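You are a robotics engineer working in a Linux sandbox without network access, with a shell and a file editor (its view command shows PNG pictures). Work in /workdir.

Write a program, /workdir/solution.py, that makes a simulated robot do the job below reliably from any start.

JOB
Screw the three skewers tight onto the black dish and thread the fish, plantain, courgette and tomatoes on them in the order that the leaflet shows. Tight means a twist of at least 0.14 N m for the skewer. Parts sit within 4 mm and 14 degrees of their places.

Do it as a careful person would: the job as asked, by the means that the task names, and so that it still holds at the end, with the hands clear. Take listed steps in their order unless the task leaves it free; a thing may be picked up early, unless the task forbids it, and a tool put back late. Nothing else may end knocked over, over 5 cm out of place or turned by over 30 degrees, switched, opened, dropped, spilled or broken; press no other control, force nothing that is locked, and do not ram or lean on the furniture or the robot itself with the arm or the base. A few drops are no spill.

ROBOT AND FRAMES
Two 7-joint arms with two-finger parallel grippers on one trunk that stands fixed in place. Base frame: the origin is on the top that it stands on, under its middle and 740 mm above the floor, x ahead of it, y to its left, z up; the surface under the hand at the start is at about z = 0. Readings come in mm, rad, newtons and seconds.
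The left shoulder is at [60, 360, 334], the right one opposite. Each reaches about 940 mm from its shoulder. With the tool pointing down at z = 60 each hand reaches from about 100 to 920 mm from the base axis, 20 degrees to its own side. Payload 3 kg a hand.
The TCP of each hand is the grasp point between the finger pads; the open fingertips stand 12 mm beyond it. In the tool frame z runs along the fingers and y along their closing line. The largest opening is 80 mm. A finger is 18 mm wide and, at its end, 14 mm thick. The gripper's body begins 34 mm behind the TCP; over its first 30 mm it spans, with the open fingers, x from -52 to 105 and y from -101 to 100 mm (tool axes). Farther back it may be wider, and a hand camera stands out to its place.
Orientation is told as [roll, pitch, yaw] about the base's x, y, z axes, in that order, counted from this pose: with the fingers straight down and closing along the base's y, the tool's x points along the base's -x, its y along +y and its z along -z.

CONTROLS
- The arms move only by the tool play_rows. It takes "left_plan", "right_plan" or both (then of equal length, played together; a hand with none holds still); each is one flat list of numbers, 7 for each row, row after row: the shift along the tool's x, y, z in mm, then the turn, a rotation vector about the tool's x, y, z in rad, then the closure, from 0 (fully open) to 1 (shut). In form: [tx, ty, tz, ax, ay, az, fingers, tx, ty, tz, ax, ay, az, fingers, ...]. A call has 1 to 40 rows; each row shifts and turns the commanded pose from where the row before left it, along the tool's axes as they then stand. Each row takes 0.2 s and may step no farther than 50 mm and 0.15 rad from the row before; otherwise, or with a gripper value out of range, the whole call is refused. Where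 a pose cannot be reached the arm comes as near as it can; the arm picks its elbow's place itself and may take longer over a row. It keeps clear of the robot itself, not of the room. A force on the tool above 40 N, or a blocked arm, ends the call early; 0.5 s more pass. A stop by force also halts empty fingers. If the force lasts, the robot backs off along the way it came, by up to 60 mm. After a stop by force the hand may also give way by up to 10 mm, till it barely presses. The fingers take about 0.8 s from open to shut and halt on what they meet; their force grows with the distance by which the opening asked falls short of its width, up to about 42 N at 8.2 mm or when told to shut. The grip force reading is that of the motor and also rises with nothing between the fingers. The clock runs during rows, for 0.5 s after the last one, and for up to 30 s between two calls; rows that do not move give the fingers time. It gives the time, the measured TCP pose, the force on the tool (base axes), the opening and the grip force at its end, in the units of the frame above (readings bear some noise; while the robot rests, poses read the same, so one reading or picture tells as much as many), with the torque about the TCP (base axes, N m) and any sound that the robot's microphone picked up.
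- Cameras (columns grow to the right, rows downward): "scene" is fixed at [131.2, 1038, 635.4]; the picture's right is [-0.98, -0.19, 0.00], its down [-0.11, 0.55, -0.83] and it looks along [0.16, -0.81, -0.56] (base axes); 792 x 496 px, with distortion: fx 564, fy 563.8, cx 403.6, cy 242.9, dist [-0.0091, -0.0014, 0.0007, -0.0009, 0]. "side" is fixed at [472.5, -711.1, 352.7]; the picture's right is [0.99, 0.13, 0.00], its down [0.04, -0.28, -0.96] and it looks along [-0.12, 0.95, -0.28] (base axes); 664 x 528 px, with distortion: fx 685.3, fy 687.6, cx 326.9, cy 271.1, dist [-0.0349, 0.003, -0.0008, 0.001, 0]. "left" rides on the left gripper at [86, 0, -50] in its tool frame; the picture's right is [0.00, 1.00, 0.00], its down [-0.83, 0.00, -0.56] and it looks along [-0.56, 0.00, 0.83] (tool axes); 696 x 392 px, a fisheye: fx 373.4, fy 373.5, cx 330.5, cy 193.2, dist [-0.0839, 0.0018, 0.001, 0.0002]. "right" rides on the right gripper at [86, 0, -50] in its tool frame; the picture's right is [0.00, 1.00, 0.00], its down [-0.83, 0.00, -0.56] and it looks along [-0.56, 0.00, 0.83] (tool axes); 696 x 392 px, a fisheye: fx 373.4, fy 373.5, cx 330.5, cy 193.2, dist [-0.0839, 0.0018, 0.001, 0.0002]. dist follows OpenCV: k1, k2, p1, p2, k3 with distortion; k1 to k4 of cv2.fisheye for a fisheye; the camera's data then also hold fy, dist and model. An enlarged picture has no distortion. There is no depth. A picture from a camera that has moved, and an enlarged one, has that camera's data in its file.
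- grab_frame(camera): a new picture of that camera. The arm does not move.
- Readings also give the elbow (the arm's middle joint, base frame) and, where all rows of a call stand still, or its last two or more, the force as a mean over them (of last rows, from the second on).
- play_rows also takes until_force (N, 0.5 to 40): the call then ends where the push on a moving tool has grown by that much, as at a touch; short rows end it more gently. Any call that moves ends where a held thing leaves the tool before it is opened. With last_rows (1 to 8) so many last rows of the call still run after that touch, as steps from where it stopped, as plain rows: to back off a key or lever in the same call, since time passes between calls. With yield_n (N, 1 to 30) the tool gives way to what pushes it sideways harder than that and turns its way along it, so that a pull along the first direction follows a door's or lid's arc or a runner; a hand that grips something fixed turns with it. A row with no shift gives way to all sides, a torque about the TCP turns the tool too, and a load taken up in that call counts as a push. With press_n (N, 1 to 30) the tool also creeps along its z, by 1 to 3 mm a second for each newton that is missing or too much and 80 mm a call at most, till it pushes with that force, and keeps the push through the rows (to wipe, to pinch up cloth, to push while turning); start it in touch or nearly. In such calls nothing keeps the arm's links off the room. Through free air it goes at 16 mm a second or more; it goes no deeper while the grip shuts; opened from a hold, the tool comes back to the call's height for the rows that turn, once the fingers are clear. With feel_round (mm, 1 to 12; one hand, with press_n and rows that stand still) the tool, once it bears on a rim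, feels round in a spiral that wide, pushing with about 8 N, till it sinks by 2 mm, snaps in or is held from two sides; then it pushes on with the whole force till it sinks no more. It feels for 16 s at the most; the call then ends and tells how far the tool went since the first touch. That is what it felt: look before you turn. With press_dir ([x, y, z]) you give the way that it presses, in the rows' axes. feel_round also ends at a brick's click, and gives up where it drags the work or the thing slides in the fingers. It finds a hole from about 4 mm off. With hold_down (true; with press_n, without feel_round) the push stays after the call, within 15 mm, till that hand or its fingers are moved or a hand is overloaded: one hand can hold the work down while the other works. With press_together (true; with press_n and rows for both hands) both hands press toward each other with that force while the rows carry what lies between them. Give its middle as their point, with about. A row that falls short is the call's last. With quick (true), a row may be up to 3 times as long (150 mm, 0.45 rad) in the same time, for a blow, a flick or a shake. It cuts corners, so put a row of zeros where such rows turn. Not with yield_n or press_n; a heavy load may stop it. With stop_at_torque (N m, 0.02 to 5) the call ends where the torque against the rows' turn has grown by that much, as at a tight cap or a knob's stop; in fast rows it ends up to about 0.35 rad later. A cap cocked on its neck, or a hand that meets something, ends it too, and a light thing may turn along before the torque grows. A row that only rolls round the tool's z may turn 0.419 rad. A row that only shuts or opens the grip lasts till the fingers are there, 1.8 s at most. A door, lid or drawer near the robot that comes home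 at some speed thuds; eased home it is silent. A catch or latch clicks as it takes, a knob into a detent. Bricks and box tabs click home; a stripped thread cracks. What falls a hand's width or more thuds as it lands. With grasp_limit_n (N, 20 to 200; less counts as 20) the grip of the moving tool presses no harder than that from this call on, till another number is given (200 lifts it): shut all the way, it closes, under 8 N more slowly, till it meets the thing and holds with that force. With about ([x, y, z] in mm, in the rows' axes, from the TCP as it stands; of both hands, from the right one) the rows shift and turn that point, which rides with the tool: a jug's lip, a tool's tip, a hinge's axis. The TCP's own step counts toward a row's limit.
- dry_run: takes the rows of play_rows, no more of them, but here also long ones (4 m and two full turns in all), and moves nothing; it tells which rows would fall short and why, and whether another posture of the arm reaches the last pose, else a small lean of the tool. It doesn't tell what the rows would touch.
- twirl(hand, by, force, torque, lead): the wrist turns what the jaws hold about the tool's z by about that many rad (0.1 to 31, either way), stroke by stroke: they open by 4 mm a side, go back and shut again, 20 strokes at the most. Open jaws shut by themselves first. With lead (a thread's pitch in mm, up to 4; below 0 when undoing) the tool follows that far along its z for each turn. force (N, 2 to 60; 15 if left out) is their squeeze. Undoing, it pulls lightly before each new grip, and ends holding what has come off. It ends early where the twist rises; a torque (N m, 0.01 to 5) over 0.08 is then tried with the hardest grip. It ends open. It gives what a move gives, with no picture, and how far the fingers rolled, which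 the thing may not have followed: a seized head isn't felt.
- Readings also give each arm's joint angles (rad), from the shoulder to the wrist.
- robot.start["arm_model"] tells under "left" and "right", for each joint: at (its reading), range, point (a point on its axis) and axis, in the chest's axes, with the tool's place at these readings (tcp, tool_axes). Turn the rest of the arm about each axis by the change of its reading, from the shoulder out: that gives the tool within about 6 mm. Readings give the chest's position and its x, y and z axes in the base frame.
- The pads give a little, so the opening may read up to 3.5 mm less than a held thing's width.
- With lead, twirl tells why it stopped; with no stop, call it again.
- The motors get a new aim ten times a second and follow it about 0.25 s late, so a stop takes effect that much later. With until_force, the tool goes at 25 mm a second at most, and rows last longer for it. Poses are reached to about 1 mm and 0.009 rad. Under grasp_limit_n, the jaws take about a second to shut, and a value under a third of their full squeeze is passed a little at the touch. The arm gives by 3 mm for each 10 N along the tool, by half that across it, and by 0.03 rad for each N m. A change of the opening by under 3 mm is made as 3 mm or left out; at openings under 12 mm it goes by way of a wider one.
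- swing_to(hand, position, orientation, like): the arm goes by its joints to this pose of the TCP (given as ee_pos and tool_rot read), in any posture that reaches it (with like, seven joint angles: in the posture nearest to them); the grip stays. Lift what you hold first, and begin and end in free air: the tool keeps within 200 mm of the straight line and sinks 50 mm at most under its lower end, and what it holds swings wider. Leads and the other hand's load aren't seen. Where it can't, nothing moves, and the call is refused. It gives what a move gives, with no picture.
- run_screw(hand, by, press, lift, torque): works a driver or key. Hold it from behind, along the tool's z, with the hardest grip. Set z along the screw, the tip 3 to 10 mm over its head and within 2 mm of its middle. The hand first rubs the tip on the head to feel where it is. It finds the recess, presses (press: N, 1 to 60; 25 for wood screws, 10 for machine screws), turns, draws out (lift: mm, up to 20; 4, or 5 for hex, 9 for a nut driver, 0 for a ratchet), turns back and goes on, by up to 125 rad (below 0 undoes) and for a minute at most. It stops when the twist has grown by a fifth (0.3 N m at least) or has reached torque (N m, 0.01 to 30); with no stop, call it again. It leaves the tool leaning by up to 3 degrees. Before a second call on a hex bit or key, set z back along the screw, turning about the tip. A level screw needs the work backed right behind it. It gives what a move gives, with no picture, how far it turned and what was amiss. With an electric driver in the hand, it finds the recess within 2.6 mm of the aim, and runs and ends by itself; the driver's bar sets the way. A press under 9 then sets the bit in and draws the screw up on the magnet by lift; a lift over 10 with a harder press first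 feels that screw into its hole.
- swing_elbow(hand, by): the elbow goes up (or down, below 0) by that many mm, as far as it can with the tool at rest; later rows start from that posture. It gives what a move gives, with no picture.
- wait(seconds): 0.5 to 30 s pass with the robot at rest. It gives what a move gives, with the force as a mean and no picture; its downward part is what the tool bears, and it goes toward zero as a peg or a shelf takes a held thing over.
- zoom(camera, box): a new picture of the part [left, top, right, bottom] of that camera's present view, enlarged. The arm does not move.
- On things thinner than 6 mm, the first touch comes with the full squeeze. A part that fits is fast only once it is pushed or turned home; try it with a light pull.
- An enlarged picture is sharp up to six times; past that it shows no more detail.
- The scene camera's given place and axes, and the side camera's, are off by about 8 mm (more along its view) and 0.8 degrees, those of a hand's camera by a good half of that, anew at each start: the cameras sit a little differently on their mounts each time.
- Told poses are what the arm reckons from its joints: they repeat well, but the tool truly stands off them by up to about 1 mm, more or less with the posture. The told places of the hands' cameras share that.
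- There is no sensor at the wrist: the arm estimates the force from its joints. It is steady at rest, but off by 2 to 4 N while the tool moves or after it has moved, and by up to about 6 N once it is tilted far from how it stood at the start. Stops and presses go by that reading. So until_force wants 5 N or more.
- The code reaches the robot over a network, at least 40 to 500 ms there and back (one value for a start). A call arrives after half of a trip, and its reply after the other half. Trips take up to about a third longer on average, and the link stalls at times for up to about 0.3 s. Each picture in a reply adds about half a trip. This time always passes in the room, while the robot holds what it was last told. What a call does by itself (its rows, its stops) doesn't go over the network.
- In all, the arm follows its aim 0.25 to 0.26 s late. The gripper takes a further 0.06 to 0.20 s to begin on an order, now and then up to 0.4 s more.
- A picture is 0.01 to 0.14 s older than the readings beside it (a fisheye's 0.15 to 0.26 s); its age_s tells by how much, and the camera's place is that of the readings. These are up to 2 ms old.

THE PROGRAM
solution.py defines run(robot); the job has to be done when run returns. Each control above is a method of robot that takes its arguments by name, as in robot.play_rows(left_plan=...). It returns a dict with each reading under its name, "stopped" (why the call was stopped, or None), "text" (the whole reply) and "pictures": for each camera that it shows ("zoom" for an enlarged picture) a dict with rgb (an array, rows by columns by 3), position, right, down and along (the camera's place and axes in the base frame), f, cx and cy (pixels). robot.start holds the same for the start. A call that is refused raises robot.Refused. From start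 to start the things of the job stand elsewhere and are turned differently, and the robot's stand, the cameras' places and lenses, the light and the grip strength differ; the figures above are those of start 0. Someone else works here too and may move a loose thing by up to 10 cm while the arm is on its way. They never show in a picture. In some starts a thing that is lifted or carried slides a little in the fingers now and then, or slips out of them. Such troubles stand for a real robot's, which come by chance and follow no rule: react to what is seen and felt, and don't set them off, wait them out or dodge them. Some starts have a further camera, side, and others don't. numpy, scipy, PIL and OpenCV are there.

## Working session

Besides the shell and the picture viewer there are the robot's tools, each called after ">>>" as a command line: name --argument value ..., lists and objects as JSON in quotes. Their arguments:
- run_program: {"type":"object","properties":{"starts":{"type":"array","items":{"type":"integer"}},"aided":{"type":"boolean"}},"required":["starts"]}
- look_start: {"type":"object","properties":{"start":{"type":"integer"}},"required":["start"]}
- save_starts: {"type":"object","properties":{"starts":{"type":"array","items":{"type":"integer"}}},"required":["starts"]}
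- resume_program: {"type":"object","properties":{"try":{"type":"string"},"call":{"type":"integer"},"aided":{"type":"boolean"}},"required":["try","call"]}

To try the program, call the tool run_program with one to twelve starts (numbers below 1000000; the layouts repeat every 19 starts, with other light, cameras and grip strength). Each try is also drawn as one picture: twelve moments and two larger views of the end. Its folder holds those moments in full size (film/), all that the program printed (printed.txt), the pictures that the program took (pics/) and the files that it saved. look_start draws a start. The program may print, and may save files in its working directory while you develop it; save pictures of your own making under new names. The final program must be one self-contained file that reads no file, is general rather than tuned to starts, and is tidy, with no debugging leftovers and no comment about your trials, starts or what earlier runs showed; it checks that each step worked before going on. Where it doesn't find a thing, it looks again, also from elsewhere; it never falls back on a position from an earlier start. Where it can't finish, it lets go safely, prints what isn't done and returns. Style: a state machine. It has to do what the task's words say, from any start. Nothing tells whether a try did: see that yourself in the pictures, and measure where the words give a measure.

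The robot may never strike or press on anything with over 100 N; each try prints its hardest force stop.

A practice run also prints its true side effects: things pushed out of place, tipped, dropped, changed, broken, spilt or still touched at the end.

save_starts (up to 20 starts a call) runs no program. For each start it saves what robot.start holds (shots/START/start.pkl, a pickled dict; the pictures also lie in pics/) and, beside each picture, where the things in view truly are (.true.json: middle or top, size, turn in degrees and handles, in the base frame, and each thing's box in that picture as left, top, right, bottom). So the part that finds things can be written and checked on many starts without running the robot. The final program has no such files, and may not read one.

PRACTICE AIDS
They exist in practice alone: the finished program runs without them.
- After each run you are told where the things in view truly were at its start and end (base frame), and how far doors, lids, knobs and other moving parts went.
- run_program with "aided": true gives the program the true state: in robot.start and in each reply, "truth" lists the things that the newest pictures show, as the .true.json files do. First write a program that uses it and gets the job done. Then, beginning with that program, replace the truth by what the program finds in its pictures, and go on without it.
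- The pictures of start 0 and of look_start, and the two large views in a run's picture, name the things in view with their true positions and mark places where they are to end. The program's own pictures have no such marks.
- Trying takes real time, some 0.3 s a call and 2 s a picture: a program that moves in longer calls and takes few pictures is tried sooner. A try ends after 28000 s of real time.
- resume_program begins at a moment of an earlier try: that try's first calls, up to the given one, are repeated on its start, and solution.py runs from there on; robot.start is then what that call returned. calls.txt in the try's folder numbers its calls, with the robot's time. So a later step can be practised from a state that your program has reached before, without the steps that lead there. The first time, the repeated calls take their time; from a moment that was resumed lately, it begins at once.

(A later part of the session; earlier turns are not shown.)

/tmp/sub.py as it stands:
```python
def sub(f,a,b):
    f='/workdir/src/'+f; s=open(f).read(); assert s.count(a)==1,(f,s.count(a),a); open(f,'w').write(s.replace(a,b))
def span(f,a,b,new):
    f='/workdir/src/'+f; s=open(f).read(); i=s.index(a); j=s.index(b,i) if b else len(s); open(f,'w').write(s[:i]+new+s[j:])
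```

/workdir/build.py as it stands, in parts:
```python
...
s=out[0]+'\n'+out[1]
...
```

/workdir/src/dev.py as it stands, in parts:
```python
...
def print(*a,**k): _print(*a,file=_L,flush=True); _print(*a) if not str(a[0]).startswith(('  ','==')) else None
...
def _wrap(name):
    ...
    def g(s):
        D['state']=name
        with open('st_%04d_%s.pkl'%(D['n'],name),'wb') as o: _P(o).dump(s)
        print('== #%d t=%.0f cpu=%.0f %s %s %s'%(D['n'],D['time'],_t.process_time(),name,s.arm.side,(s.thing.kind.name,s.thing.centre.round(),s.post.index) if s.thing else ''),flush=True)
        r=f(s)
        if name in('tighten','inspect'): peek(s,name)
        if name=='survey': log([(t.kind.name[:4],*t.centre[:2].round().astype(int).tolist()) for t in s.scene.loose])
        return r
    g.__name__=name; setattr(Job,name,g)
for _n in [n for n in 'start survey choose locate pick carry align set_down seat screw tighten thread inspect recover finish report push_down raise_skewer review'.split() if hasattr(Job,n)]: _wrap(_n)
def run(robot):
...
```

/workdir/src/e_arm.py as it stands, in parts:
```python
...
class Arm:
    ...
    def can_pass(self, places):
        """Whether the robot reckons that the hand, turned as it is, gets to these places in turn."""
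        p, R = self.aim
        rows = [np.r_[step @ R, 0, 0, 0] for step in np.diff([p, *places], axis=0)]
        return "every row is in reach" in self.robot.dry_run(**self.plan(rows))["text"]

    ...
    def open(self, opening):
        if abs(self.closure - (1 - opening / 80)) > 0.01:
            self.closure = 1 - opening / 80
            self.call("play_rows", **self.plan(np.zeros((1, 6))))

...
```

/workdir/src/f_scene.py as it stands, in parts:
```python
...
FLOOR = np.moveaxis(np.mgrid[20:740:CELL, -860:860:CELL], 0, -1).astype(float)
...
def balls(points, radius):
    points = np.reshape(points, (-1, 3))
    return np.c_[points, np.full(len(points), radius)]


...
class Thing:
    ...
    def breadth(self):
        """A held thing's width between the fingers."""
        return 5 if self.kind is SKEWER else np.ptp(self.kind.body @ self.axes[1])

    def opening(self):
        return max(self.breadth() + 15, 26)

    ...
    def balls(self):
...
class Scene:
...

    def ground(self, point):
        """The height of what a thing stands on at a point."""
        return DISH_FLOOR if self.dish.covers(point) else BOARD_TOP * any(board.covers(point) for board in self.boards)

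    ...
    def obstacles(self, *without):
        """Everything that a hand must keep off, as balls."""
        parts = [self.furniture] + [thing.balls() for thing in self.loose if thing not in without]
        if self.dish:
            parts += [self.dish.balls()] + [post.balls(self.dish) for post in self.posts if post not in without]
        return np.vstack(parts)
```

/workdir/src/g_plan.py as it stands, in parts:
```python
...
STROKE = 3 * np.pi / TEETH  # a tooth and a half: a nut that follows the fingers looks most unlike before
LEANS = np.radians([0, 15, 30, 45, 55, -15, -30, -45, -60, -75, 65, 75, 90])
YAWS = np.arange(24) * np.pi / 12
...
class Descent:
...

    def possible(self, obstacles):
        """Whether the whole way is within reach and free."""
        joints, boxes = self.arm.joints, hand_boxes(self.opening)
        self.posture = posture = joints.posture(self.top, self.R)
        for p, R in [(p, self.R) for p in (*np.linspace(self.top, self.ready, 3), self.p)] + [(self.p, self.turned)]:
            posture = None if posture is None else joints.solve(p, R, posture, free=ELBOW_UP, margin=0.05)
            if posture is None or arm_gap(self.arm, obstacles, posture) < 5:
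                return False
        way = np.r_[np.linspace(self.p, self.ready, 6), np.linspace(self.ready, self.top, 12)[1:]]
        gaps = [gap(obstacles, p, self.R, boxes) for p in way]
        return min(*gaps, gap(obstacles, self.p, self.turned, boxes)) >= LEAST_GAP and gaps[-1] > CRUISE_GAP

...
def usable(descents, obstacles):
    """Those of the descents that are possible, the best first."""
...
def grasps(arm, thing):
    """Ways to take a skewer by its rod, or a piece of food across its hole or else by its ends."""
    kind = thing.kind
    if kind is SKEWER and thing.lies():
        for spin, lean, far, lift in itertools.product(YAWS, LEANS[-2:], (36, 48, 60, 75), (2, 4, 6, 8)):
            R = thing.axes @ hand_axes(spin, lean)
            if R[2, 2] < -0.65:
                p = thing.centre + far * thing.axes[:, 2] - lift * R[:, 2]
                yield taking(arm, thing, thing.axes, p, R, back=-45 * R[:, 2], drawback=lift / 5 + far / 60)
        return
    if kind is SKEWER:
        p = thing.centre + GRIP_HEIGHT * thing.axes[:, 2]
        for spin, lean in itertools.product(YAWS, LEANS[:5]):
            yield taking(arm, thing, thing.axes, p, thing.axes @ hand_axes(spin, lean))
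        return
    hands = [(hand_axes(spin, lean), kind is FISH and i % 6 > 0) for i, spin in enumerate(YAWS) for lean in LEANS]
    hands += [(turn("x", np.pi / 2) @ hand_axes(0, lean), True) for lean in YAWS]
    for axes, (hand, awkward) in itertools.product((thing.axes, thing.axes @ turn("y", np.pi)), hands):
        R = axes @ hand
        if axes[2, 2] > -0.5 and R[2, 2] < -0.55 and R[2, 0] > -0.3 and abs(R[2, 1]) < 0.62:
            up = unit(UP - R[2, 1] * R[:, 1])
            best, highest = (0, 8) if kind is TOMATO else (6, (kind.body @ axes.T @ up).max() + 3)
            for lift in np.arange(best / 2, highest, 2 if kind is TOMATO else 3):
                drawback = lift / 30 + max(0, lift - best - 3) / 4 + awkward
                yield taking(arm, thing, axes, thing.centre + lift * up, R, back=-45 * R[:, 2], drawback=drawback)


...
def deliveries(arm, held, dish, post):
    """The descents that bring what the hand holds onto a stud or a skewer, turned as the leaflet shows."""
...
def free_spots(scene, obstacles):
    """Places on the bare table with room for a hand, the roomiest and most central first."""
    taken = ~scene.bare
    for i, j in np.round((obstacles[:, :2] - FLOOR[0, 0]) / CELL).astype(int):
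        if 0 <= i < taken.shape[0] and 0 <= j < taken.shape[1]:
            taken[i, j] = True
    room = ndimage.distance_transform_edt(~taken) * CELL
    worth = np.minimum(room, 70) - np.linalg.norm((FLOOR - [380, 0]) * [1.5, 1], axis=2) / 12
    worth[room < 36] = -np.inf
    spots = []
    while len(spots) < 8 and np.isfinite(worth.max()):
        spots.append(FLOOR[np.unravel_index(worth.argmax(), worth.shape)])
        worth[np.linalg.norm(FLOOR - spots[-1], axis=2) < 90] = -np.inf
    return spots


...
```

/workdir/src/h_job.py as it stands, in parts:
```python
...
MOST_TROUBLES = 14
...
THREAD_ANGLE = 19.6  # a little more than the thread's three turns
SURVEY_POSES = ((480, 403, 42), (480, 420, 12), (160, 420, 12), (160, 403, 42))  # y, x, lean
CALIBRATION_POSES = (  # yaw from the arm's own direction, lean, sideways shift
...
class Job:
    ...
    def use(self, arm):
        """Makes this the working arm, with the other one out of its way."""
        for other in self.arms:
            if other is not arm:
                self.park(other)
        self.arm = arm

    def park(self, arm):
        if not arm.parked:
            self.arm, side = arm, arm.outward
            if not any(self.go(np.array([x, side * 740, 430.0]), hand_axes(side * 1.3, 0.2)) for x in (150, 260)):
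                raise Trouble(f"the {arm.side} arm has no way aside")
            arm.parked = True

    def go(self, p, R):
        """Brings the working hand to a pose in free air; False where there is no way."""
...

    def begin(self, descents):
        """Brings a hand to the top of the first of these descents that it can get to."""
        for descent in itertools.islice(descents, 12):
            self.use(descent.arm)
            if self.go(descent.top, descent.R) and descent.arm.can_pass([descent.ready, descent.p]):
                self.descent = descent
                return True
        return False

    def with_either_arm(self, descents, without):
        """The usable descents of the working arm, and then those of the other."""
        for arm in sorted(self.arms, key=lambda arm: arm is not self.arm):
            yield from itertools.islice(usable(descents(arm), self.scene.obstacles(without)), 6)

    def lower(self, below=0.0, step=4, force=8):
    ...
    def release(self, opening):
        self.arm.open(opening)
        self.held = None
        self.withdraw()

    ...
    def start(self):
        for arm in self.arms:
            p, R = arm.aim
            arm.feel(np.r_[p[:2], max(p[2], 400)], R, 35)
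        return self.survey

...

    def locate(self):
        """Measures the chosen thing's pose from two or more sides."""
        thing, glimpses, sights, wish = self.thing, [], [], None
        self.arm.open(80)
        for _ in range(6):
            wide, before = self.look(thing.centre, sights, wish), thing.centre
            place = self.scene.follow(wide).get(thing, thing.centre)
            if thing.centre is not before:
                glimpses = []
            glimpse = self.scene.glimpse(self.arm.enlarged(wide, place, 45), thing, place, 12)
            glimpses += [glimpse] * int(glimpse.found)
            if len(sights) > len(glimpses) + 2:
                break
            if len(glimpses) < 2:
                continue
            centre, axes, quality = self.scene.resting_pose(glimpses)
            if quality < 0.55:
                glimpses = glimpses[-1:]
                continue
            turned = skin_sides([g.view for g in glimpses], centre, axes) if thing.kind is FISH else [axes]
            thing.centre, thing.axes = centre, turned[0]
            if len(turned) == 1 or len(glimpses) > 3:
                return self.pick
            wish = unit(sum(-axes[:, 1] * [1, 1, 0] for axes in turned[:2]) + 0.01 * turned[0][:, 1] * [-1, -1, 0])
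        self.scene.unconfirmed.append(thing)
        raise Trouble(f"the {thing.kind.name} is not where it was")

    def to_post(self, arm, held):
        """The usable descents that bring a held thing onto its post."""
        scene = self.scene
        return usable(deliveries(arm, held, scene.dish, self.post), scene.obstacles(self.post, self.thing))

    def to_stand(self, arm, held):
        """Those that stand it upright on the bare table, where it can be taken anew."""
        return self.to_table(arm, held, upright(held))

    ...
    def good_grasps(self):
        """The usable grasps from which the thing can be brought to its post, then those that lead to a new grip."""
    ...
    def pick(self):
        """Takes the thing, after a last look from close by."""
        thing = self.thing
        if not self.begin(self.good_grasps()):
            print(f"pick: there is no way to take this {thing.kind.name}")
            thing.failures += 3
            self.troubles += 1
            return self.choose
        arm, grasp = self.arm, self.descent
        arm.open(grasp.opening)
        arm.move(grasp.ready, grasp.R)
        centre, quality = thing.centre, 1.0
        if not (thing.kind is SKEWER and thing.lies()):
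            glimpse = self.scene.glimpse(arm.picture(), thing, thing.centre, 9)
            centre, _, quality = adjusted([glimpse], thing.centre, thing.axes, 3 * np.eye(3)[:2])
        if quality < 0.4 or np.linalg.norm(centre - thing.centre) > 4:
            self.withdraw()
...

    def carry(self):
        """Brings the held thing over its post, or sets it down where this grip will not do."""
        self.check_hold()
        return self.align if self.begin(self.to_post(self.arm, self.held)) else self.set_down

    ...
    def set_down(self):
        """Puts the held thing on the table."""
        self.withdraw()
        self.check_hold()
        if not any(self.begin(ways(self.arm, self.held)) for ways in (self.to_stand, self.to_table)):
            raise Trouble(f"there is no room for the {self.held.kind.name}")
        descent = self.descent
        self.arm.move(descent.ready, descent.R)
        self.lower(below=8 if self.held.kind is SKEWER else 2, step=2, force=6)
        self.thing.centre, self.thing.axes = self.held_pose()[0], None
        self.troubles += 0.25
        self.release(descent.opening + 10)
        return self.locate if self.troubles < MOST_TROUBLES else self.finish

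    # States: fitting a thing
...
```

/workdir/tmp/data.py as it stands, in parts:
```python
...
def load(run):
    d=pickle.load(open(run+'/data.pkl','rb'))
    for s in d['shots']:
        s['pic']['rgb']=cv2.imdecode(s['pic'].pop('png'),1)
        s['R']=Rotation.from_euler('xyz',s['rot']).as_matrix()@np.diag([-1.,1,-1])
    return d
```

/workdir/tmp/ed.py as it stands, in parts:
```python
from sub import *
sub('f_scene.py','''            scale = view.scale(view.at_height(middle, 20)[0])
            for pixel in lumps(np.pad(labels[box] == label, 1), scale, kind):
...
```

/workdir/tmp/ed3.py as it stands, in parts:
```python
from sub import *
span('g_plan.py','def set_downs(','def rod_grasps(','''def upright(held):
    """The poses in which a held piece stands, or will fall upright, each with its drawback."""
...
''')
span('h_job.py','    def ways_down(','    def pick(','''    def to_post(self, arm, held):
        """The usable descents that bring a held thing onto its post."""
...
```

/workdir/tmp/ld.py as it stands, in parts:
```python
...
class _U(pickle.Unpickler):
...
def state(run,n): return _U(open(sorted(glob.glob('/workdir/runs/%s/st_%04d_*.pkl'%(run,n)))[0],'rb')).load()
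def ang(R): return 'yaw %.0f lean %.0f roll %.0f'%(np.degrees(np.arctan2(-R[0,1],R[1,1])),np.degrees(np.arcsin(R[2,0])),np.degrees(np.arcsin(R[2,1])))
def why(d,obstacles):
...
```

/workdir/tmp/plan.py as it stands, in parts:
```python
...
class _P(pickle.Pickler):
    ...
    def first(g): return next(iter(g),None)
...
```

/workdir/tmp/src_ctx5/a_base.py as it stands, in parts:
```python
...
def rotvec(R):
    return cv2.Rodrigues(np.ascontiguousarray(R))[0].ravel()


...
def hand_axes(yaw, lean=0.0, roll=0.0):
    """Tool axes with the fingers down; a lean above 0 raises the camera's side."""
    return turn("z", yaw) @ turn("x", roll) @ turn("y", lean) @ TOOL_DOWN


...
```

```bash
cd /workdir; cp -r src tmp/src_ctx6
cat > tmp/p1.py <<'E'
from sub import *
sub('h_job.py','''            if not any(self.go(np.array([x, side * 740, 430.0]), hand_axes(side * 1.3, 0.2)) for x in (150, 260)):
''','''            if not any(self.go(np.multiply(p, [1, side, 1]), hand_axes(side * 1.3, 0.2)) for p in PARKING_PLACES):
''')
sub('h_job.py','''SURVEY_POSES =''','''PARKING_PLACES = ((190, 830, 380.0), (150, 740, 430.0), (260, 740, 430.0))
SURVEY_POSES =''')
span('h_job.py','    def begin(self','    def with_either_arm','''    def begin(self, descents):
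        """Brings a hand to the top of the first of these descents that it can get to."""
        refused = []
        for descent in itertools.islice((d for d in descents if not any(map(d.resembles, refused))), 12):
            self.use(descent.arm)
            if self.go(descent.top, descent.R) and descent.arm.can_pass([descent.ready, descent.p]):
                self.descent = descent
                return True
            refused.append(descent)
        return False

''')
sub('h_job.py','''            yield from itertools.islice(usable(descents(arm), self.scene.obstacles(without)), 6)
''','''            yield from usable(descents(arm), self.scene.obstacles(without))
''')
sub('g_plan.py','''    def possible(self, obstacles):''','''    def resembles(self, other):
        near = np.linalg.norm(self.top - other.top) < 50 and np.linalg.norm(rotvec(self.R @ other.R.T)) < 0.5
        return self.arm is other.arm and near

    def possible(self, obstacles):''')
sub('g_plan.py','65, 75, 90])','65, 75, 87])')
span('h_job.py','    def locate(self):','        self.arm.open(80)\n        for _ in range(6)','''    def locate(self):
        self.measure(self.thing)
        return self.pick

    def measure(self, thing):
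        """Finds a loose thing's pose by looking at it from two or more sides."""
        glimpses, sights, wish = [], [], None
''')
sub('h_job.py','''len(glimpses) > 3:
                return self.pick''','''len(glimpses) > 3:
                return''')
sub('h_job.py','''        """The usable descents that bring a held thing onto its post."""
        scene = self.scene
        return usable(deliveries(arm, held, scene.dish, self.post), scene.obstacles(self.post, self.thing))
''','''        """The usable descents that bring a held thing onto its post; one that is only moved aside has no post."""
        descents = deliveries(arm, held, self.scene.dish, self.post) if self.post else []
        return usable(descents, self.scene.obstacles(self.post, self.thing))
''')
sub('h_job.py','''            print(f"pick: there is no way to take this {thing.kind.name}")
            thing.failures += 3
            self.troubles += 1
            return self.choose
''','''            return self.make_room
''')
sub('h_job.py','''    def carry(self):''','''    def make_room(self):
        """Where a thing cannot be taken: measures those round it, leaves it for later, or moves one of them aside."""
        thing = self.thing
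        near = self.scene.neighbours(thing, 130)
        unmeasured = [other for other in near if other.axes is None]
        for other in unmeasured:
            self.measure(other)
        if unmeasured:
            return self.pick
        print(f"pick: there is no way to take this {thing.kind.name}")
        thing.failures += 3
        self.troubles += 0.5
        if thing.failures < 6 or not near or self.troubles >= MOST_TROUBLES:
            return self.choose
        self.post, self.thing = None, min(near, key=lambda other: other.failures)
        self.thing.failures += 0.5
        return self.locate

    def carry(self):''')
sub('f_scene.py','''    def ground(self, point):''','''    def neighbours(self, thing, within):
        """The other loose things near one, the nearest first."""
        apart = {other: np.linalg.norm(thing.balls()[:, :3] - other.centre, axis=1).min() for other in self.loose}
        return sorted((other for other in apart if other is not thing and apart[other] < within), key=apart.get)

    def ground(self, point):''')
sub('h_job.py','''        self.release(descent.opening + 10)
        return self.locate if self.troubles < MOST_TROUBLES else self.finish
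''','''        self.release(descent.opening + 10)
        return self.choose
''')
sub('dev.py',"start survey choose locate pick carry","start survey choose locate pick make_room carry")
sub('dev.py',"s.thing.centre.round(),s.post.index)","s.thing.centre.round(),s.post and s.post.index)")
E
cd tmp; python p1.py; cd ..; grep -n "islice" src/*.py; tmp/x.sh 034_start29 251
```

```text
src/h_job.py:83:        for descent in itertools.islice((d for d in descents if not any(map(d.resembles, refused))), 12):
/workdir/runs/034_start29/st_0251_survey.pkl
1947 lines
```

```bash
cd /workdir; cat > tmp/p1.py <<'E'
from sub import *
span('h_job.py','        refused = []\n','    def with_either_arm','''        refused = {arm: [] for arm in self.arms}
        for descent in descents:
            arm = descent.arm
            if len(refused[arm]) < 6 and not any(map(descent.resembles, refused[arm])):
                self.use(arm)
                if self.go(descent.top, descent.R) and arm.can_pass([descent.ready, descent.p]):
                    self.descent = descent
                    return True
                refused[arm].append(descent)
        return False

''')
sub('g_plan.py','''        near = np.linalg.norm(self.top - other.top) < 50 and np.linalg.norm(rotvec(self.R @ other.R.T)) < 0.5
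        return self.arm is other.arm and near
''','''        return np.linalg.norm(self.top - other.top) < 50 and np.linalg.norm(rotvec(self.R @ other.R.T)) < 0.5
''')
E
cd tmp; python p1.py; cd ..; tmp/x.sh 034_start29 251
```

```text
/workdir/runs/034_start29/st_0251_survey.pkl
1948 lines
```

>>> resume_program --try "034_start29" --call 251 --aided true

```text
start 29: the program ran to its end; ended at 2256 s after 1105 calls; force stops 0; side effects: grill skewer0 was dropped, not set down; grill skewer2 was dropped, not set down; grill skewer1 was dropped, not set down; picture: runs/037_start29/film.png
truly, at the start (base frame, mm): skewer dish middle [395.0, -107.0, 15.0], turned -5.0 degrees; plantain slice middle [433.0, 270.0, 11.0], turned -128.0 degrees; fish chunk middle [267.0, 65.0, 25.0], turned 20.0 degrees; courgette slice middle [384.0, -233.0, 9.0], turned -13.0 degrees; cherry tomato middle [180.0, -404.0, 14.0], turned -114.0 degrees; courgette slice middle [469.0, -494.0, 9.0], turned 125.0 degrees; cherry tomato middle [503.0, -328.0, 14.0], turned 168.0 degrees; plantain slice middle [254.0, 312.0, 11.0], turned -109.0 degrees; fish chunk middle [433.0, 179.0, 25.0], turned -146.0 degrees; fish chunk middle [343.0, 120.0, 25.0], turned 11.0 degrees; courgette slice middle [525.0, -266.0, 9.0], turned -112.0 degrees; cherry tomato middle [367.0, -535.0, 14.0], turned -133.0 degrees; plantain slice middle [193.0, 238.0, 11.0], turned -166.0 degrees; skewer middle [241.0, -455.0, 85.0], turned -90.0 degrees; skewer middle [316.0, -456.0, 85.0], turned -90.0 degrees; skewer middle [391.0, -456.0, 85.0], turned -90.0 degrees
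truly, at the end (base frame, mm): skewer dish middle [396.0, -105.0, 15.0], turned -6.0 degrees; plantain slice middle [433.0, 270.0, 11.0], turned -128.0 degrees; fish chunk middle [212.0, -23.0, 13.0], turned 29.0 degrees; courgette slice middle [384.0, -233.0, 9.0], turned -13.0 degrees; cherry tomato middle [180.0, -404.0, 14.0], turned -114.0 degrees; courgette slice middle [469.0, -494.0, 9.0], turned 125.0 degrees; cherry tomato middle [503.0, -328.0, 14.0], turned 168.0 degrees; plantain slice middle [254.0, 312.0, 11.0], turned -109.0 degrees; fish chunk middle [433.0, 179.0, 25.0], turned -146.0 degrees; fish chunk middle [244.0, -208.0, 13.0], turned -1.0 degrees; courgette slice middle [525.0, -266.0, 9.0], turned -112.0 degrees; cherry tomato middle [367.0, -535.0, 14.0], turned -133.0 degrees; plantain slice middle [193.0, 238.0, 11.0], turned -166.0 degrees; skewer middle [280.0, 24.0, 8.0], turned -119.0 degrees; skewer middle [384.0, -104.0, 91.0], turned -147.0 degrees; skewer middle [309.0, -96.0, 91.0], turned 171.0 degrees
pick: there is no way to take this skewer
pick: there is no way to take this skewer
pick: there is no way to take this skewer
pick: there is no way to take this skewer
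pick: there is no way to take this skewer
pick: there is no way to take this skewer
pick: there is no way to take this skewer
pick: there is no way to take this skewer
pick: there is no way to take this skewer
pick: there is no way to take this skewer
pick: there is no way to take this skewer
pick: there is no way to take this skewer
pick: there is no way to take this skewer
pick: there is no way to take this skewer
pick: there is no way to take this skewer
pick: there is no way to take this skewer
pick: there is no way to take this skewer
pick: there is no way to take this skewer
pick: there is no way to take this skewer
Not done: skewer 1 lacks plantain, fish, courgette, tomato.
Not done: skewer 2 lacks courgette, tomato, plantain, fish.
Not done: skewer 3 is not screwed tight.
Not done: skewer 3 lacks fish, courgette, tomato, plantain.
```

```bash
cd /workdir; grep -c . runs/037_start29/log.txt; grep "^==\|lying\|DRY\|REFUSED\|no descent" runs/037_start29/log.txt | cut -c1-150 | awk '{k=$0; sub(/#[0-9]+ t=[0-9]+ cpu=[0-9]+/,"",k); if(!(k in s)){s[k]=1; print}}' | head -70
```

```text
642
== #251 t=0 cpu=0 survey right 
== #277 t=363 cpu=2 choose left 
== #277 t=363 cpu=3 locate left ('skewer', array([335.,  -3.,  18.]), 1)
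   lying [329.3  -0.1  13.1] [-0.9   0.44 -0.07] q 0.79 || err [ 0.9 -0.4  1.6] tilt 95 yaw -119.0
== #285 t=373 cpu=4 pick left ('skewer', array([329.,  -0.,  13.]), 1)
   no descent
== #285 t=373 cpu=4 make_room left ('skewer', array([329.,  -0.,  13.]), 1)
== #309 t=406 cpu=6 choose left ('skewer', array([329.,  -0.,  13.]), 1)
== #309 t=406 cpu=7 locate left ('skewer', array([ 284., -210.,   18.]), 1)
   lying [ 277.2 -206.5   11.9] [-0.91  0.41 -0.08] q 0.78 || err [ 1.   0.4 -0.3] tilt 95 yaw -116.0
== #317 t=415 cpu=7 pick left ('skewer', array([ 277., -207.,   12.]), 1)
== #325 t=432 cpu=8 carry left ('skewer', array([ 277., -207.,   12.]), 1)
== #325 t=432 cpu=8 set_down left ('skewer', array([ 277., -207.,   12.]), 1)
   REFUSED swing_to it found no way there; nothing moved [ 190. -116.  330.]
== #333 t=449 cpu=8 choose left ('skewer', array([360., 320.,  19.]), 1)
== #333 t=449 cpu=8 locate left ('skewer', array([360., 320.,  19.]), 1)
== #343 t=462 cpu=8 pick left ('skewer', array([361., 319.,  18.]), 1)
== #353 t=480 cpu=9 carry left ('skewer', array([360., 320.,  18.]), 1)
== #355 t=484 cpu=9 align left ('skewer', array([360., 320.,  18.]), 1)
== #363 t=491 cpu=9 seat left ('skewer', array([360., 320.,  18.]), 1)
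== #367 t=497 cpu=9 screw left 
== #379 t=584 cpu=10 tighten left 
== #409 t=638 cpu=10 locate right ('skewer', array([ 341., -298.,   18.]), 0)
   lying [ 334.1 -290.1   24.7] [-0.84  0.52 -0.18] q 0.65 || err [-1.   1.9  0.9] tilt 101 yaw -128.0
== #417 t=649 cpu=11 pick right ('skewer', array([ 334., -290.,   25.]), 0)
== #426 t=672 cpu=12 carry left ('skewer', array([ 334., -290.,   25.]), 0)
== #426 t=672 cpu=12 set_down left ('skewer', array([ 334., -290.,   25.]), 0)
== #433 t=688 cpu=12 choose left ('skewer', array([361., 320.,  20.]), 0)
== #433 t=688 cpu=12 locate left ('skewer', array([361., 320.,  20.]), 0)
== #443 t=701 cpu=13 pick left ('skewer', array([361., 318.,  18.]), 0)
== #453 t=719 cpu=13 carry left ('skewer', array([361., 319.,  18.]), 0)
== #455 t=723 cpu=13 align left ('skewer', array([361., 319.,  18.]), 0)
== #463 t=730 cpu=14 seat left ('skewer', array([361., 319.,  18.]), 0)
== #507 t=856 cpu=14 locate left ('skewer', array([329.,  -0.,  13.]), 2)
   lying [327.5  -0.3  12.1] [-0.9   0.44 -0.08] q 0.71 || err [-0.9 -0.7 -0.3] tilt 95 yaw -119.0
== #516 t=865 cpu=15 pick left ('skewer', array([328.,  -0.,  12.]), 2)
== #516 t=865 cpu=16 make_room left ('skewer', array([328.,  -0.,  12.]), 2)
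== #516 t=865 cpu=16 locate left ('fish', array([268.,  64.,  25.]), None)
== #528 t=879 cpu=17 pick left ('fish', array([268.,  64.,  25.]), None)
== #538 t=910 cpu=29 carry left ('fish', array([268.,  64.,  25.]), None)
== #538 t=910 cpu=29 set_down left ('fish', array([268.,  64.,  25.]), None)
== #545 t=924 cpu=30 choose left ('fish', array([212., -24.,  13.]), None)
== #545 t=924 cpu=30 locate left ('skewer', array([328.,  -0.,  12.]), 2)
   lying [329.5  -0.8  13.1] [-0.89  0.44 -0.07] q 0.96 || err [ 1.2 -0.8  1.3] tilt 95 yaw -119.0
== #554 t=932 cpu=30 pick left ('skewer', array([329.,  -1.,  13.]), 2)
== #554 t=932 cpu=31 make_room left ('skewer', array([329.,  -1.,  13.]), 2)
== #566 t=950 cpu=33 locate left ('fish', array([343., 120.,  25.]), None)
== #578 t=972 cpu=34 pick left ('fish', array([343., 120.,  25.]), None)
== #588 t=1004 cpu=47 carry left ('fish', array([343., 120.,  25.]), None)
== #588 t=1004 cpu=47 set_down left ('fish', array([343., 120.,  25.]), None)
   REFUSED swing_to it found no way there; nothing moved [ 244. -208.  235.]
== #596 t=1020 cpu=47 choose left ('fish', array([ 245., -208.,   12.]), None)
== #596 t=1020 cpu=47 locate left ('skewer', array([329.,  -1.,  13.]), 2)
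   lying [329.4  -1.4  11.8] [-0.89  0.45 -0.07] q 0.97 || err [ 1.2 -1.3 -0. ] tilt 95 yaw -119.0
== #605 t=1028 cpu=47 pick left ('skewer', array([329.,  -1.,  12.]), 2)
== #605 t=1028 cpu=48 make_room left ('skewer', array([329.,  -1.,  12.]), 2)
== #605 t=1028 cpu=48 locate left ('fish', array([213., -24.,  13.]), None)
== #617 t=1045 cpu=49 pick left ('fish', array([213., -25.,  13.]), None)
== #627 t=1075 cpu=58 carry left ('fish', array([213., -24.,  13.]), None)
== #627 t=1075 cpu=58 set_down left ('fish', array([213., -24.,  13.]), None)
== #634 t=1088 cpu=58 locate left ('skewer', array([329.,  -1.,  12.]), 2)
   lying [329.2  -0.8  14. ] [-0.89  0.44 -0.09] q 0.97 || err [ 1.  -0.9  1.3] tilt 95 yaw -119.0
== #643 t=1096 cpu=59 pick left ('skewer', array([329.,  -1.,  14.]), 2)
== #643 t=1096 cpu=60 make_room left ('skewer', array([329.,  -1.,  14.]), 2)
== #655 t=1111 cpu=61 locate left ('fish', array([213., -25.,  13.]), None)
== #667 t=1125 cpu=62 pick left ('fish', array([212., -25.,  13.]), None)
== #677 t=1154 cpu=71 carry left ('fish', array([212., -24.,  13.]), None)
== #677 t=1154 cpu=71 set_down left ('fish', array([212., -24.,  13.]), None)
== #684 t=1167 cpu=71 choose left ('fish', array([212., -25.,  13.]), None)
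== #684 t=1167 cpu=71 locate left ('skewer', array([329.,  -1.,  14.]), 2)
```

```bash
cd /workdir/tmp; export OMP_NUM_THREADS=1; cat > t30.py <<'E'
from ld import *
from collections import Counter
j=state('037_start29',605); O=j.scene.obstacles(j.thing); print(j.thing.centre,j.thing.axes[:,2],j.scene.dish.numbers,[b.numbers for b in j.scene.boards])
for arm in j.arms:
    C=Counter()
    for d in grasps(arm,j.thing):
        w=why(d,O); C[(ang(d.R),d.held.centre.round(-0)[[0,2]].round().tolist().__str__(),w)]+=1
    for k in C:
        if not k[2].startswith('end') or int(k[2].split()[1])>-2: print(arm.side,*k)
E
python t30.py | head -60
```

```text
[213.35 -24.26  12.5 ] [ 0. -0.  1.] [ 385.15 -103.41    6.17] [array([ 317.49, -386.92,    3.13]), array([378.95, 142.68,   3.11])]
left yaw 28 lean 0 roll 0 [-0.0, 3.0] OK
left yaw 28 lean 0 roll 0 [-0.0, 6.0] OK
left yaw 28 lean 0 roll 0 [-0.0, 9.0] OK
left yaw 28 lean 0 roll 0 [-0.0, 12.0] OK
left yaw 28 lean 0 roll 0 [-0.0, 15.0] OK
left yaw 28 lean 15 roll 0 [-1.0, 3.0] OK
left yaw 28 lean 15 roll 0 [-2.0, 6.0] OK
left yaw 28 lean 15 roll 0 [-2.0, 9.0] OK
left yaw 28 lean 15 roll 0 [-3.0, 12.0] OK
left yaw 28 lean 15 roll 0 [-4.0, 14.0] OK
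left yaw 28 lean 30 roll 0 [-2.0, 3.0] end 0 box 5 [306. -91.  32.   5.]
left yaw 28 lean 30 roll 0 [-3.0, 5.0] OK
left yaw 28 lean 30 roll 0 [-5.0, 8.0] OK
left yaw 28 lean 30 roll 0 [-6.0, 10.0] OK
left yaw 28 lean 30 roll 0 [-8.0, 13.0] OK
left yaw 28 lean 45 roll 0 [-11.0, 11.0] end -1 box 5 [310. -88.  32.   5.]
left yaw 28 lean -15 roll 0 [1.0, 3.0] top reach
left yaw 28 lean -15 roll 0 [2.0, 6.0] top reach
left yaw 28 lean -15 roll 0 [2.0, 9.0] top reach
left yaw 28 lean -15 roll 0 [3.0, 12.0] top reach
left yaw 28 lean -15 roll 0 [4.0, 14.0] top reach
left yaw 43 lean 0 roll 0 [-0.0, 3.0] OK
left yaw 43 lean 0 roll 0 [-0.0, 6.0] OK
left yaw 43 lean 0 roll 0 [-0.0, 9.0] OK
left yaw 43 lean 0 roll 0 [-0.0, 12.0] OK
left yaw 43 lean 0 roll 0 [-0.0, 15.0] OK
left yaw 43 lean 15 roll 0 [-1.0, 3.0] OK
left yaw 43 lean 15 roll 0 [-2.0, 6.0] OK
left yaw 43 lean 15 roll 0 [-2.0, 9.0] OK
left yaw 43 lean 15 roll 0 [-3.0, 12.0] OK
left yaw 43 lean 15 roll 0 [-4.0, 14.0] OK
left yaw 43 lean 30 roll 0 [-2.0, 3.0] end 1 box 2 [276. -52.  15.   2.]
left yaw 43 lean 30 roll 0 [-3.0, 5.0] OK
left yaw 43 lean 30 roll 0 [-5.0, 8.0] OK
left yaw 43 lean 30 roll 0 [-6.0, 10.0] OK
left yaw 43 lean 30 roll 0 [-8.0, 13.0] OK
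left yaw 43 lean 45 roll 0 [-2.0, 2.0] end 1 box 2 [276. -52.  15.   2.]
left yaw 43 lean 45 roll 0 [-4.0, 4.0] OK
left yaw 43 lean 45 roll 0 [-6.0, 6.0] OK
left yaw 43 lean 45 roll 0 [-8.0, 8.0] OK
left yaw 43 lean 45 roll 0 [-11.0, 11.0] OK
left yaw 43 lean 55 roll 0 [-10.0, 7.0] end 1 box 6 [258.  34.   6.   2.]
left yaw 43 lean 55 roll 0 [-12.0, 9.0] OK
left yaw 43 lean -15 roll 0 [1.0, 3.0] top reach
left yaw 43 lean -15 roll 0 [2.0, 6.0] top reach
left yaw 43 lean -15 roll 0 [2.0, 9.0] top reach
left yaw 43 lean -15 roll 0 [3.0, 12.0] top reach
left yaw 43 lean -15 roll 0 [4.0, 14.0] top reach
left yaw 58 lean 0 roll 0 [-0.0, 3.0] top reach
left yaw 58 lean 0 roll 0 [-0.0, 6.0] top reach
left yaw 58 lean 0 roll 0 [-0.0, 9.0] top reach
left yaw 58 lean 0 roll 0 [-0.0, 12.0] top reach
left yaw 58 lean 0 roll 0 [-0.0, 15.0] top reach
left yaw 58 lean 15 roll 0 [-1.0, 3.0] OK
left yaw 58 lean 15 roll 0 [-2.0, 6.0] OK
left yaw 58 lean 15 roll 0 [-2.0, 9.0] OK
left yaw 58 lean 15 roll 0 [-3.0, 12.0] OK
left yaw 58 lean 15 roll 0 [-4.0, 14.0] OK
left yaw 58 lean 30 roll 0 [-2.0, 3.0] end 1 box 2 [276. -52.  15.   2.]Traceback (most recent call last):
  File "/workdir/tmp/t30.py", line 9, in <module>
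    if not k[2].startswith('end') or int(k[2].split()[1])>-2: print(arm.side,*k)
                                                              ~~~~~^^^^^^^^^^^^^
BrokenPipeError: [Errno 32] Broken pipe
```

```bash
cd /workdir/tmp; export OMP_NUM_THREADS=1; cat > t30.py <<'E'
from ld import *
from ld import _U
from collections import Counter
j=_U(open('/workdir/runs/037_start29/st_0605_pick.pkl','rb')).load(); O=j.scene.obstacles(j.thing); print(j.thing.centre,j.thing.axes[:,2],j.scene.dish.numbers,[b.numbers for b in j.scene.boards])
for arm in j.arms[:1]:
    for d in grasps(arm,j.thing):
        w=why(d,O)
        if not w.startswith('end') or int(w.split()[1])>-1 and d.held.centre[2]>5 and abs(d.held.centre[0])>55: print(arm.side,ang(d.R),d.held.centre.round(),w)
E
python t30.py | head -24
```

```text
[329.4   -1.38  11.84] [-0.89  0.45 -0.07] [ 385.15 -103.41    6.17] [array([ 317.49, -386.92,    3.13]), array([378.95, 142.68,   3.11])]
```

View /workdir/runs/037_start29/film.png

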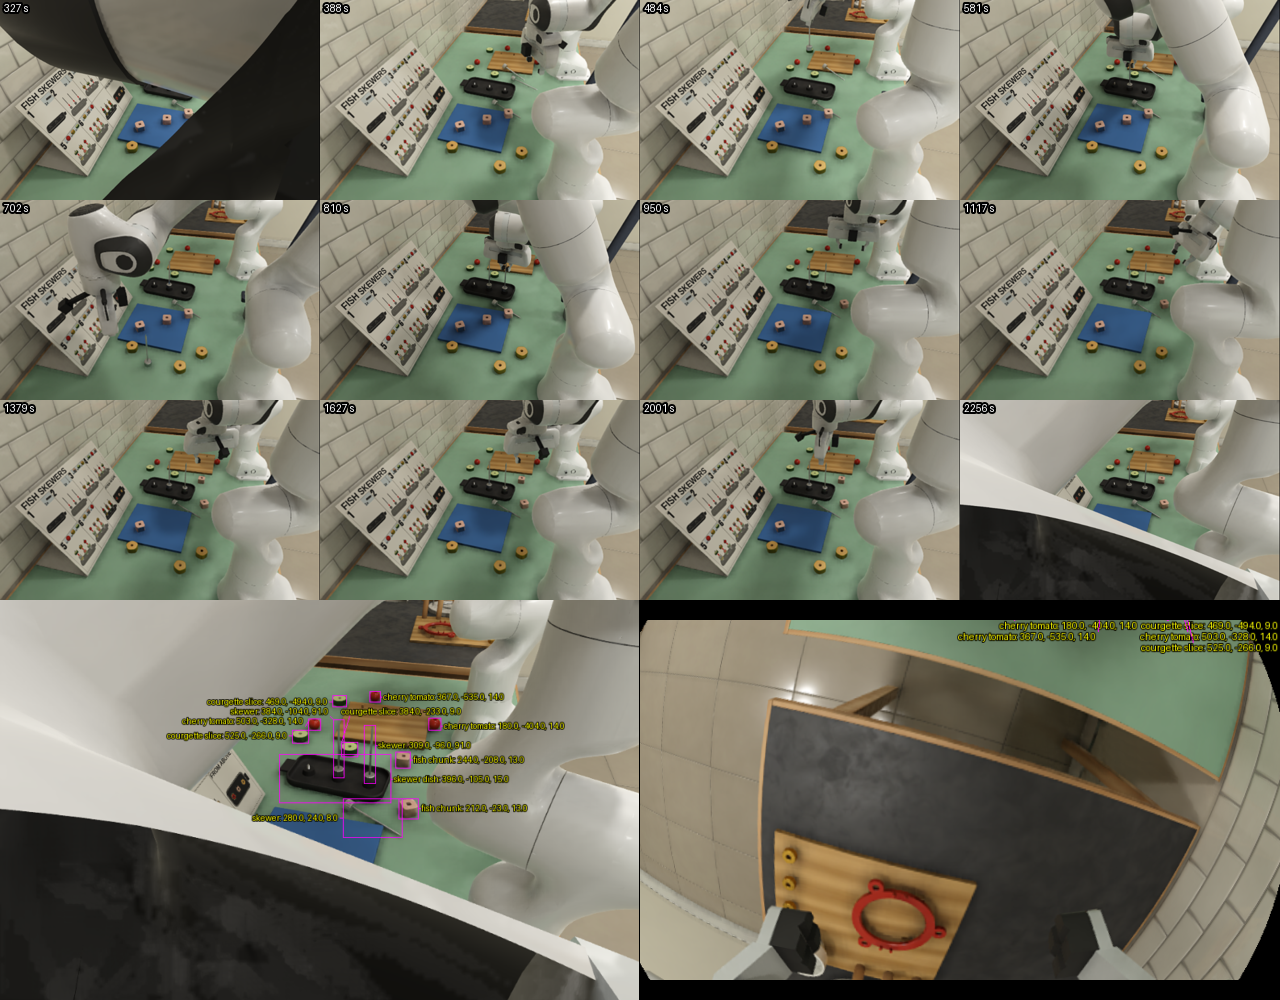

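```bash
cd /workdir; ls shots | tr '\n' ' '; ls shots/0/pics | tr '\n' ' '; cat tmp/mont.py; python - <<'E'
import pickle,glob,numpy as np
for n in range(19):
    try: s=pickle.load(open('shots/%d/start.pkl'%n,'rb'))
    except Exception as e: print(n,e); continue
    print(n,{k:np.round(v['position']).astype(int).tolist() for k,v in s['pictures'].items() if k in('scene','side')})
E
python tmp/mont.py tmp/a.png 5 330 $(for n in $(seq 0 18); do ls shots/$n/pics/*scene.png; done)
```

```text
0 1 10 11 12 13 14 15 16 17 18 19 2 3 4 5 6 7 8 9 000_left.json 000_left.png 000_left.true.json 000_right.json 000_right.png 000_right.true.json 000_scene.json 000_scene.png 000_scene.true.json 000_side.json 000_side.png 000_side.true.json import sys,cv2,numpy as np
# usage: mont.py out cols cellw files...
out,cols,w=sys.argv[1],int(sys.argv[2]),int(sys.argv[3])
ims=[]
for f in sys.argv[4:]:
    im=cv2.imread(f); s=w/im.shape[1]
    im=cv2.resize(im,None,fx=s,fy=s,interpolation=cv2.INTER_AREA)
    cv2.putText(im,f.split('/')[-1][:-4],(3,14),0,0.5,(255,0,255),1)
    ims.append(im)
rows=[]
for i in range(0,len(ims),cols):
    r=ims[i:i+cols]; H=max(x.shape[0] for x in r)
    c=np.zeros((H,w*cols,3),np.uint8)
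    for j,x in enumerate(r): c[:x.shape[0],j*w:j*w+x.shape[1]]=x[:,:w]
    rows.append(c)
cv2.imwrite(out,np.vstack(rows))
0 {'scene': [131, 1038, 635], 'side': [472, -711, 353]}
1 {'scene': [81, 957, 396], 'side': [486, -933, 396]}
2 {'scene': [422, 703, 816], 'side': [65, 1248, 453]}
3 {'scene': [340, -830, 792], 'side': [79, 869, 370]}
4 {'scene': [265, 804, 888], 'side': [-1029, -1074, 533]}
5 {'scene': [155, 735, 658], 'side': [249, -1333, 704]}
6 {'scene': [160, 878, 420], 'side': [331, -1040, 420]}
7 {'scene': [-390, -1093, 945], 'side': [372, -1100, 559]}
8 {'scene': [333, -947, 666], 'side': [-414, -1665, 545]}
9 {'scene': [26, -719, 725], 'side': [49, 908, 380]}
10 {'scene': [407, -939, 696], 'side': [-752, -2054, 661]}
11 {'scene': [69, 765, 690], 'side': [344, -913, 370]}
12 {'scene': [209, 847, 657], 'side': [350, -876, 561]}
13 {'scene': [204, 769, 898], 'side': [-91, 1018, 386]}
14 {'scene': [183, 832, 693], 'side': [441, -1329, 500]}
15 {'scene': [61, 849, 702], 'side': [515, 1363, 367]}
16 {'scene': [261, 748, 795], 'side': [-15, 17, 1078]}
17 {'scene': [-7, -823, 852], 'side': [-404, -1726, 446]}
18 {'scene': [133, 855, 748], 'side': [353, -848, 393]}
```

View /workdir/tmp/a.png

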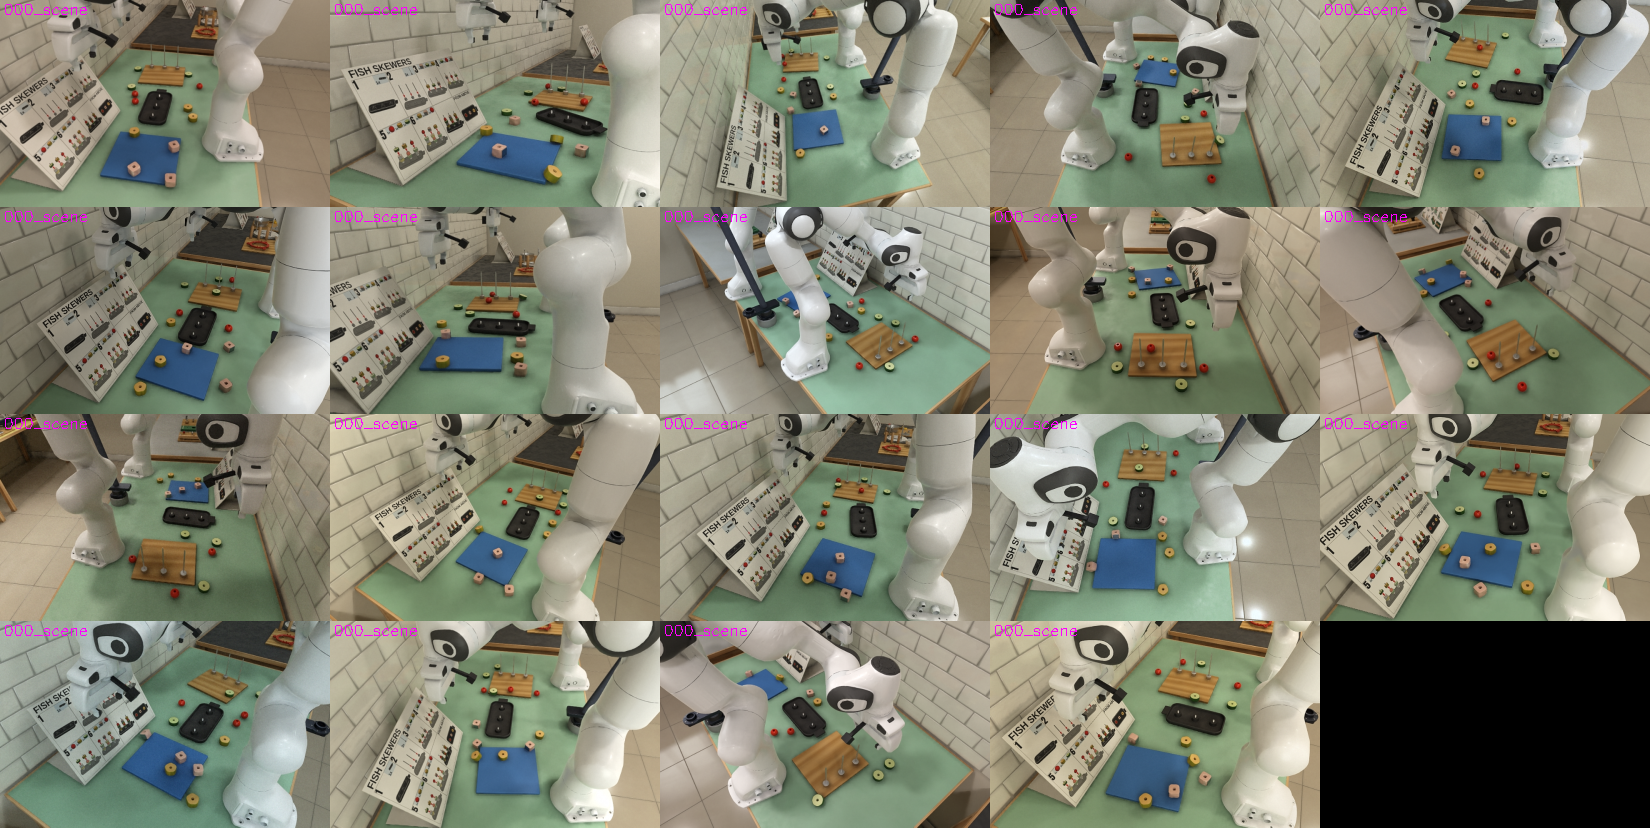

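```bash
cd /workdir/tmp; export OMP_NUM_THREADS=1; cat > t30.py <<'E'
from ld import *
from ld import _U
from collections import Counter
j=_U(open('/workdir/runs/037_start29/st_0605_pick.pkl','rb')).load(); O=j.scene.obstacles(j.thing); print(j.thing.centre,j.thing.axes[:,2])
for arm in j.arms[:1]:
    for d in grasps(arm,j.thing):
        w=why(d,O)
        if abs(d.R[2,1])<0.3 and abs(d.held.centre[2]-6)<1.2: print(arm.side,ang(d.R),d.held.centre.round(),d.p.round(),w)
E
python t30.py | head -24
```

```text
[329.4   -1.38  11.84] [-0.89  0.45 -0.07]
left yaw -25 lean -7 roll 15 [-36.   0.   6.] [296.  14.  13.] end -13 box 2 [296. -37.  15.   2.]
left yaw -25 lean -7 roll 15 [-48.  -0.   7.] [286.  19.  12.] end -15 box 2 [ 60. 360.   0.  66.]
left yaw -25 lean -7 roll 15 [-60.   0.   5.] [275.  25.   9.] end -21 box 2 [262.  43.  10.   2.]
left yaw -25 lean -7 roll 15 [-60.  -0.   7.] [275.  25.  11.] end -17 box 2 [262.  43.  10.   2.]
left yaw -25 lean -7 roll 15 [-75.   0.   6.] [262.  32.   8.] end -23 box 2 [259.  44.  10.   2.]
left yaw -27 lean -7 roll 0 [-36.   0.   6.] [297.  15.  13.] end -2 box 0 [301.  42.  10.   2.]
left yaw -27 lean -7 roll 0 [-48.  -0.   7.] [286.  20.  12.] end -2 box 0 [289.  43.  10.   2.]
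left yaw -27 lean -7 roll 0 [-60.  -0.   5.] [276.  25.  10.] end -7 box 2 [262.  43.  10.   2.]
left yaw -27 lean -7 roll 0 [-60.  -0.   7.] [275.  26.  12.] end -3 box 2 [262.  43.  10.   2.]
left yaw -27 lean -7 roll 0 [-75.   0.   6.] [262.  32.   8.] end -9 box 2 [259.  44.  10.   2.]
left yaw -28 lean -7 roll -15 [-36.   0.   6.] [297.  16.  13.] end -13 box 0 [301.  42.  10.   2.]
left yaw -28 lean -7 roll -15 [-48.  -0.   7.] [287.  21.  12.] end -15 box 0 [289.  43.  10.   2.]
left yaw -28 lean -7 roll -15 [-60.  -0.   5.] [276.  26.   9.] end -21 box 0 [274.  43.  10.   2.]
left yaw -28 lean -7 roll -15 [-60.  -0.   7.] [276.  26.  11.] end -17 box 0 [274.  43.  10.   2.]
left yaw -28 lean -7 roll -15 [-75.   0.   6.] [262.  33.   8.] end -23 box 0 [274.  43.  10.   2.]
```

```bash
cd /workdir/tmp; export OMP_NUM_THREADS=1; cat > p1.py <<'E'
from sub import *
sub('f_scene.py','return max(self.breadth() + 15, 26)','return self.breadth() + 15')
sub('g_plan.py','''(36, 48, 60, 75), (2, 4, 6, 8)):''','''(16, 26, 36, 48, 60, 75), (2, 4, 6, 8)):''')
sub('g_plan.py','drawback=lift / 5 + far / 60)','drawback=lift / 5 + abs(far - 36) / 60)')
sub('g_plan.py','''    worth[room < 36] = -np.inf
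''','''    worth[room < 36] = -np.inf
    for thing in scene.loose:
        worth -= 100 * (thing.failures >= 3) * (np.linalg.norm(FLOOR - thing.centre[:2], axis=2) < 170)
''')
sub('g_plan.py','''the roomiest and most central first."""''','''the roomiest and most central first, off hemmed-in things."""''')
sub('h_job.py','''        if thing.failures < 6 or not near or self.troubles >= MOST_TROUBLES:
            return self.choose
''','''        cleared = self.scene.obstacles(thing, *near)
        if thing.failures < 6 or not near or not any(any(usable(grasps(arm, thing), cleared)) for arm in self.arms):
            return self.choose
''')
sub('h_job.py','(190, 830, 380.0)','(190, 830, 400.0)')
E
python p1.py; cat > t30.py <<'E'
from ld import *
from ld import _U
j=_U(open('/workdir/runs/037_start29/st_0516_pick.pkl','rb')).load(); O=j.scene.obstacles(j.thing); print(j.thing.centre,j.thing.axes[:,2])
for d in itertools.islice(j.good_grasps(),6):
    print(d.arm.side,ang(d.R),d.held.centre.round(),d.p.round(),any(j.to_stand(d.arm,d.held)))
E
python t30.py | head -24
```

```text
[327.51  -0.27  12.08] [-0.9   0.44 -0.08]
left yaw -26 lean -8 roll 0 [-16.  -0.   9.] [312.   7.  19.] False
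left yaw -26 lean -8 roll 0 [-16.  -0.   7.] [312.   7.  17.] False
left yaw -26 lean -8 roll 0 [-26.  -0.   7.] [303.  11.  16.] False
left yaw -26 lean -8 roll 0 [-26.  -0.   9.] [303.  12.  18.] False
right yaw -26 lean -8 roll 0 [-26.  -0.   7.] [303.  11.  16.] False
right yaw -26 lean -8 roll 0 [-26.  -0.   9.] [303.  12.  18.] False
```

```bash
cd /workdir/tmp; export OMP_NUM_THREADS=1; cat > p1.py <<'E'
from sub import *
sub('h_job.py','''    def locate(self):
        self.measure(self.thing)
''','''    def locate(self):
        if self.troubles >= MOST_TROUBLES:
            return self.finish
        self.measure(self.thing)
''')
sub('h_job.py','''            return self.locate if self.troubles < MOST_TROUBLES else self.finish
''','''            return self.locate
''')
E
python p1.py; cd ..; python build.py dev
```

```text
1953 lines
```

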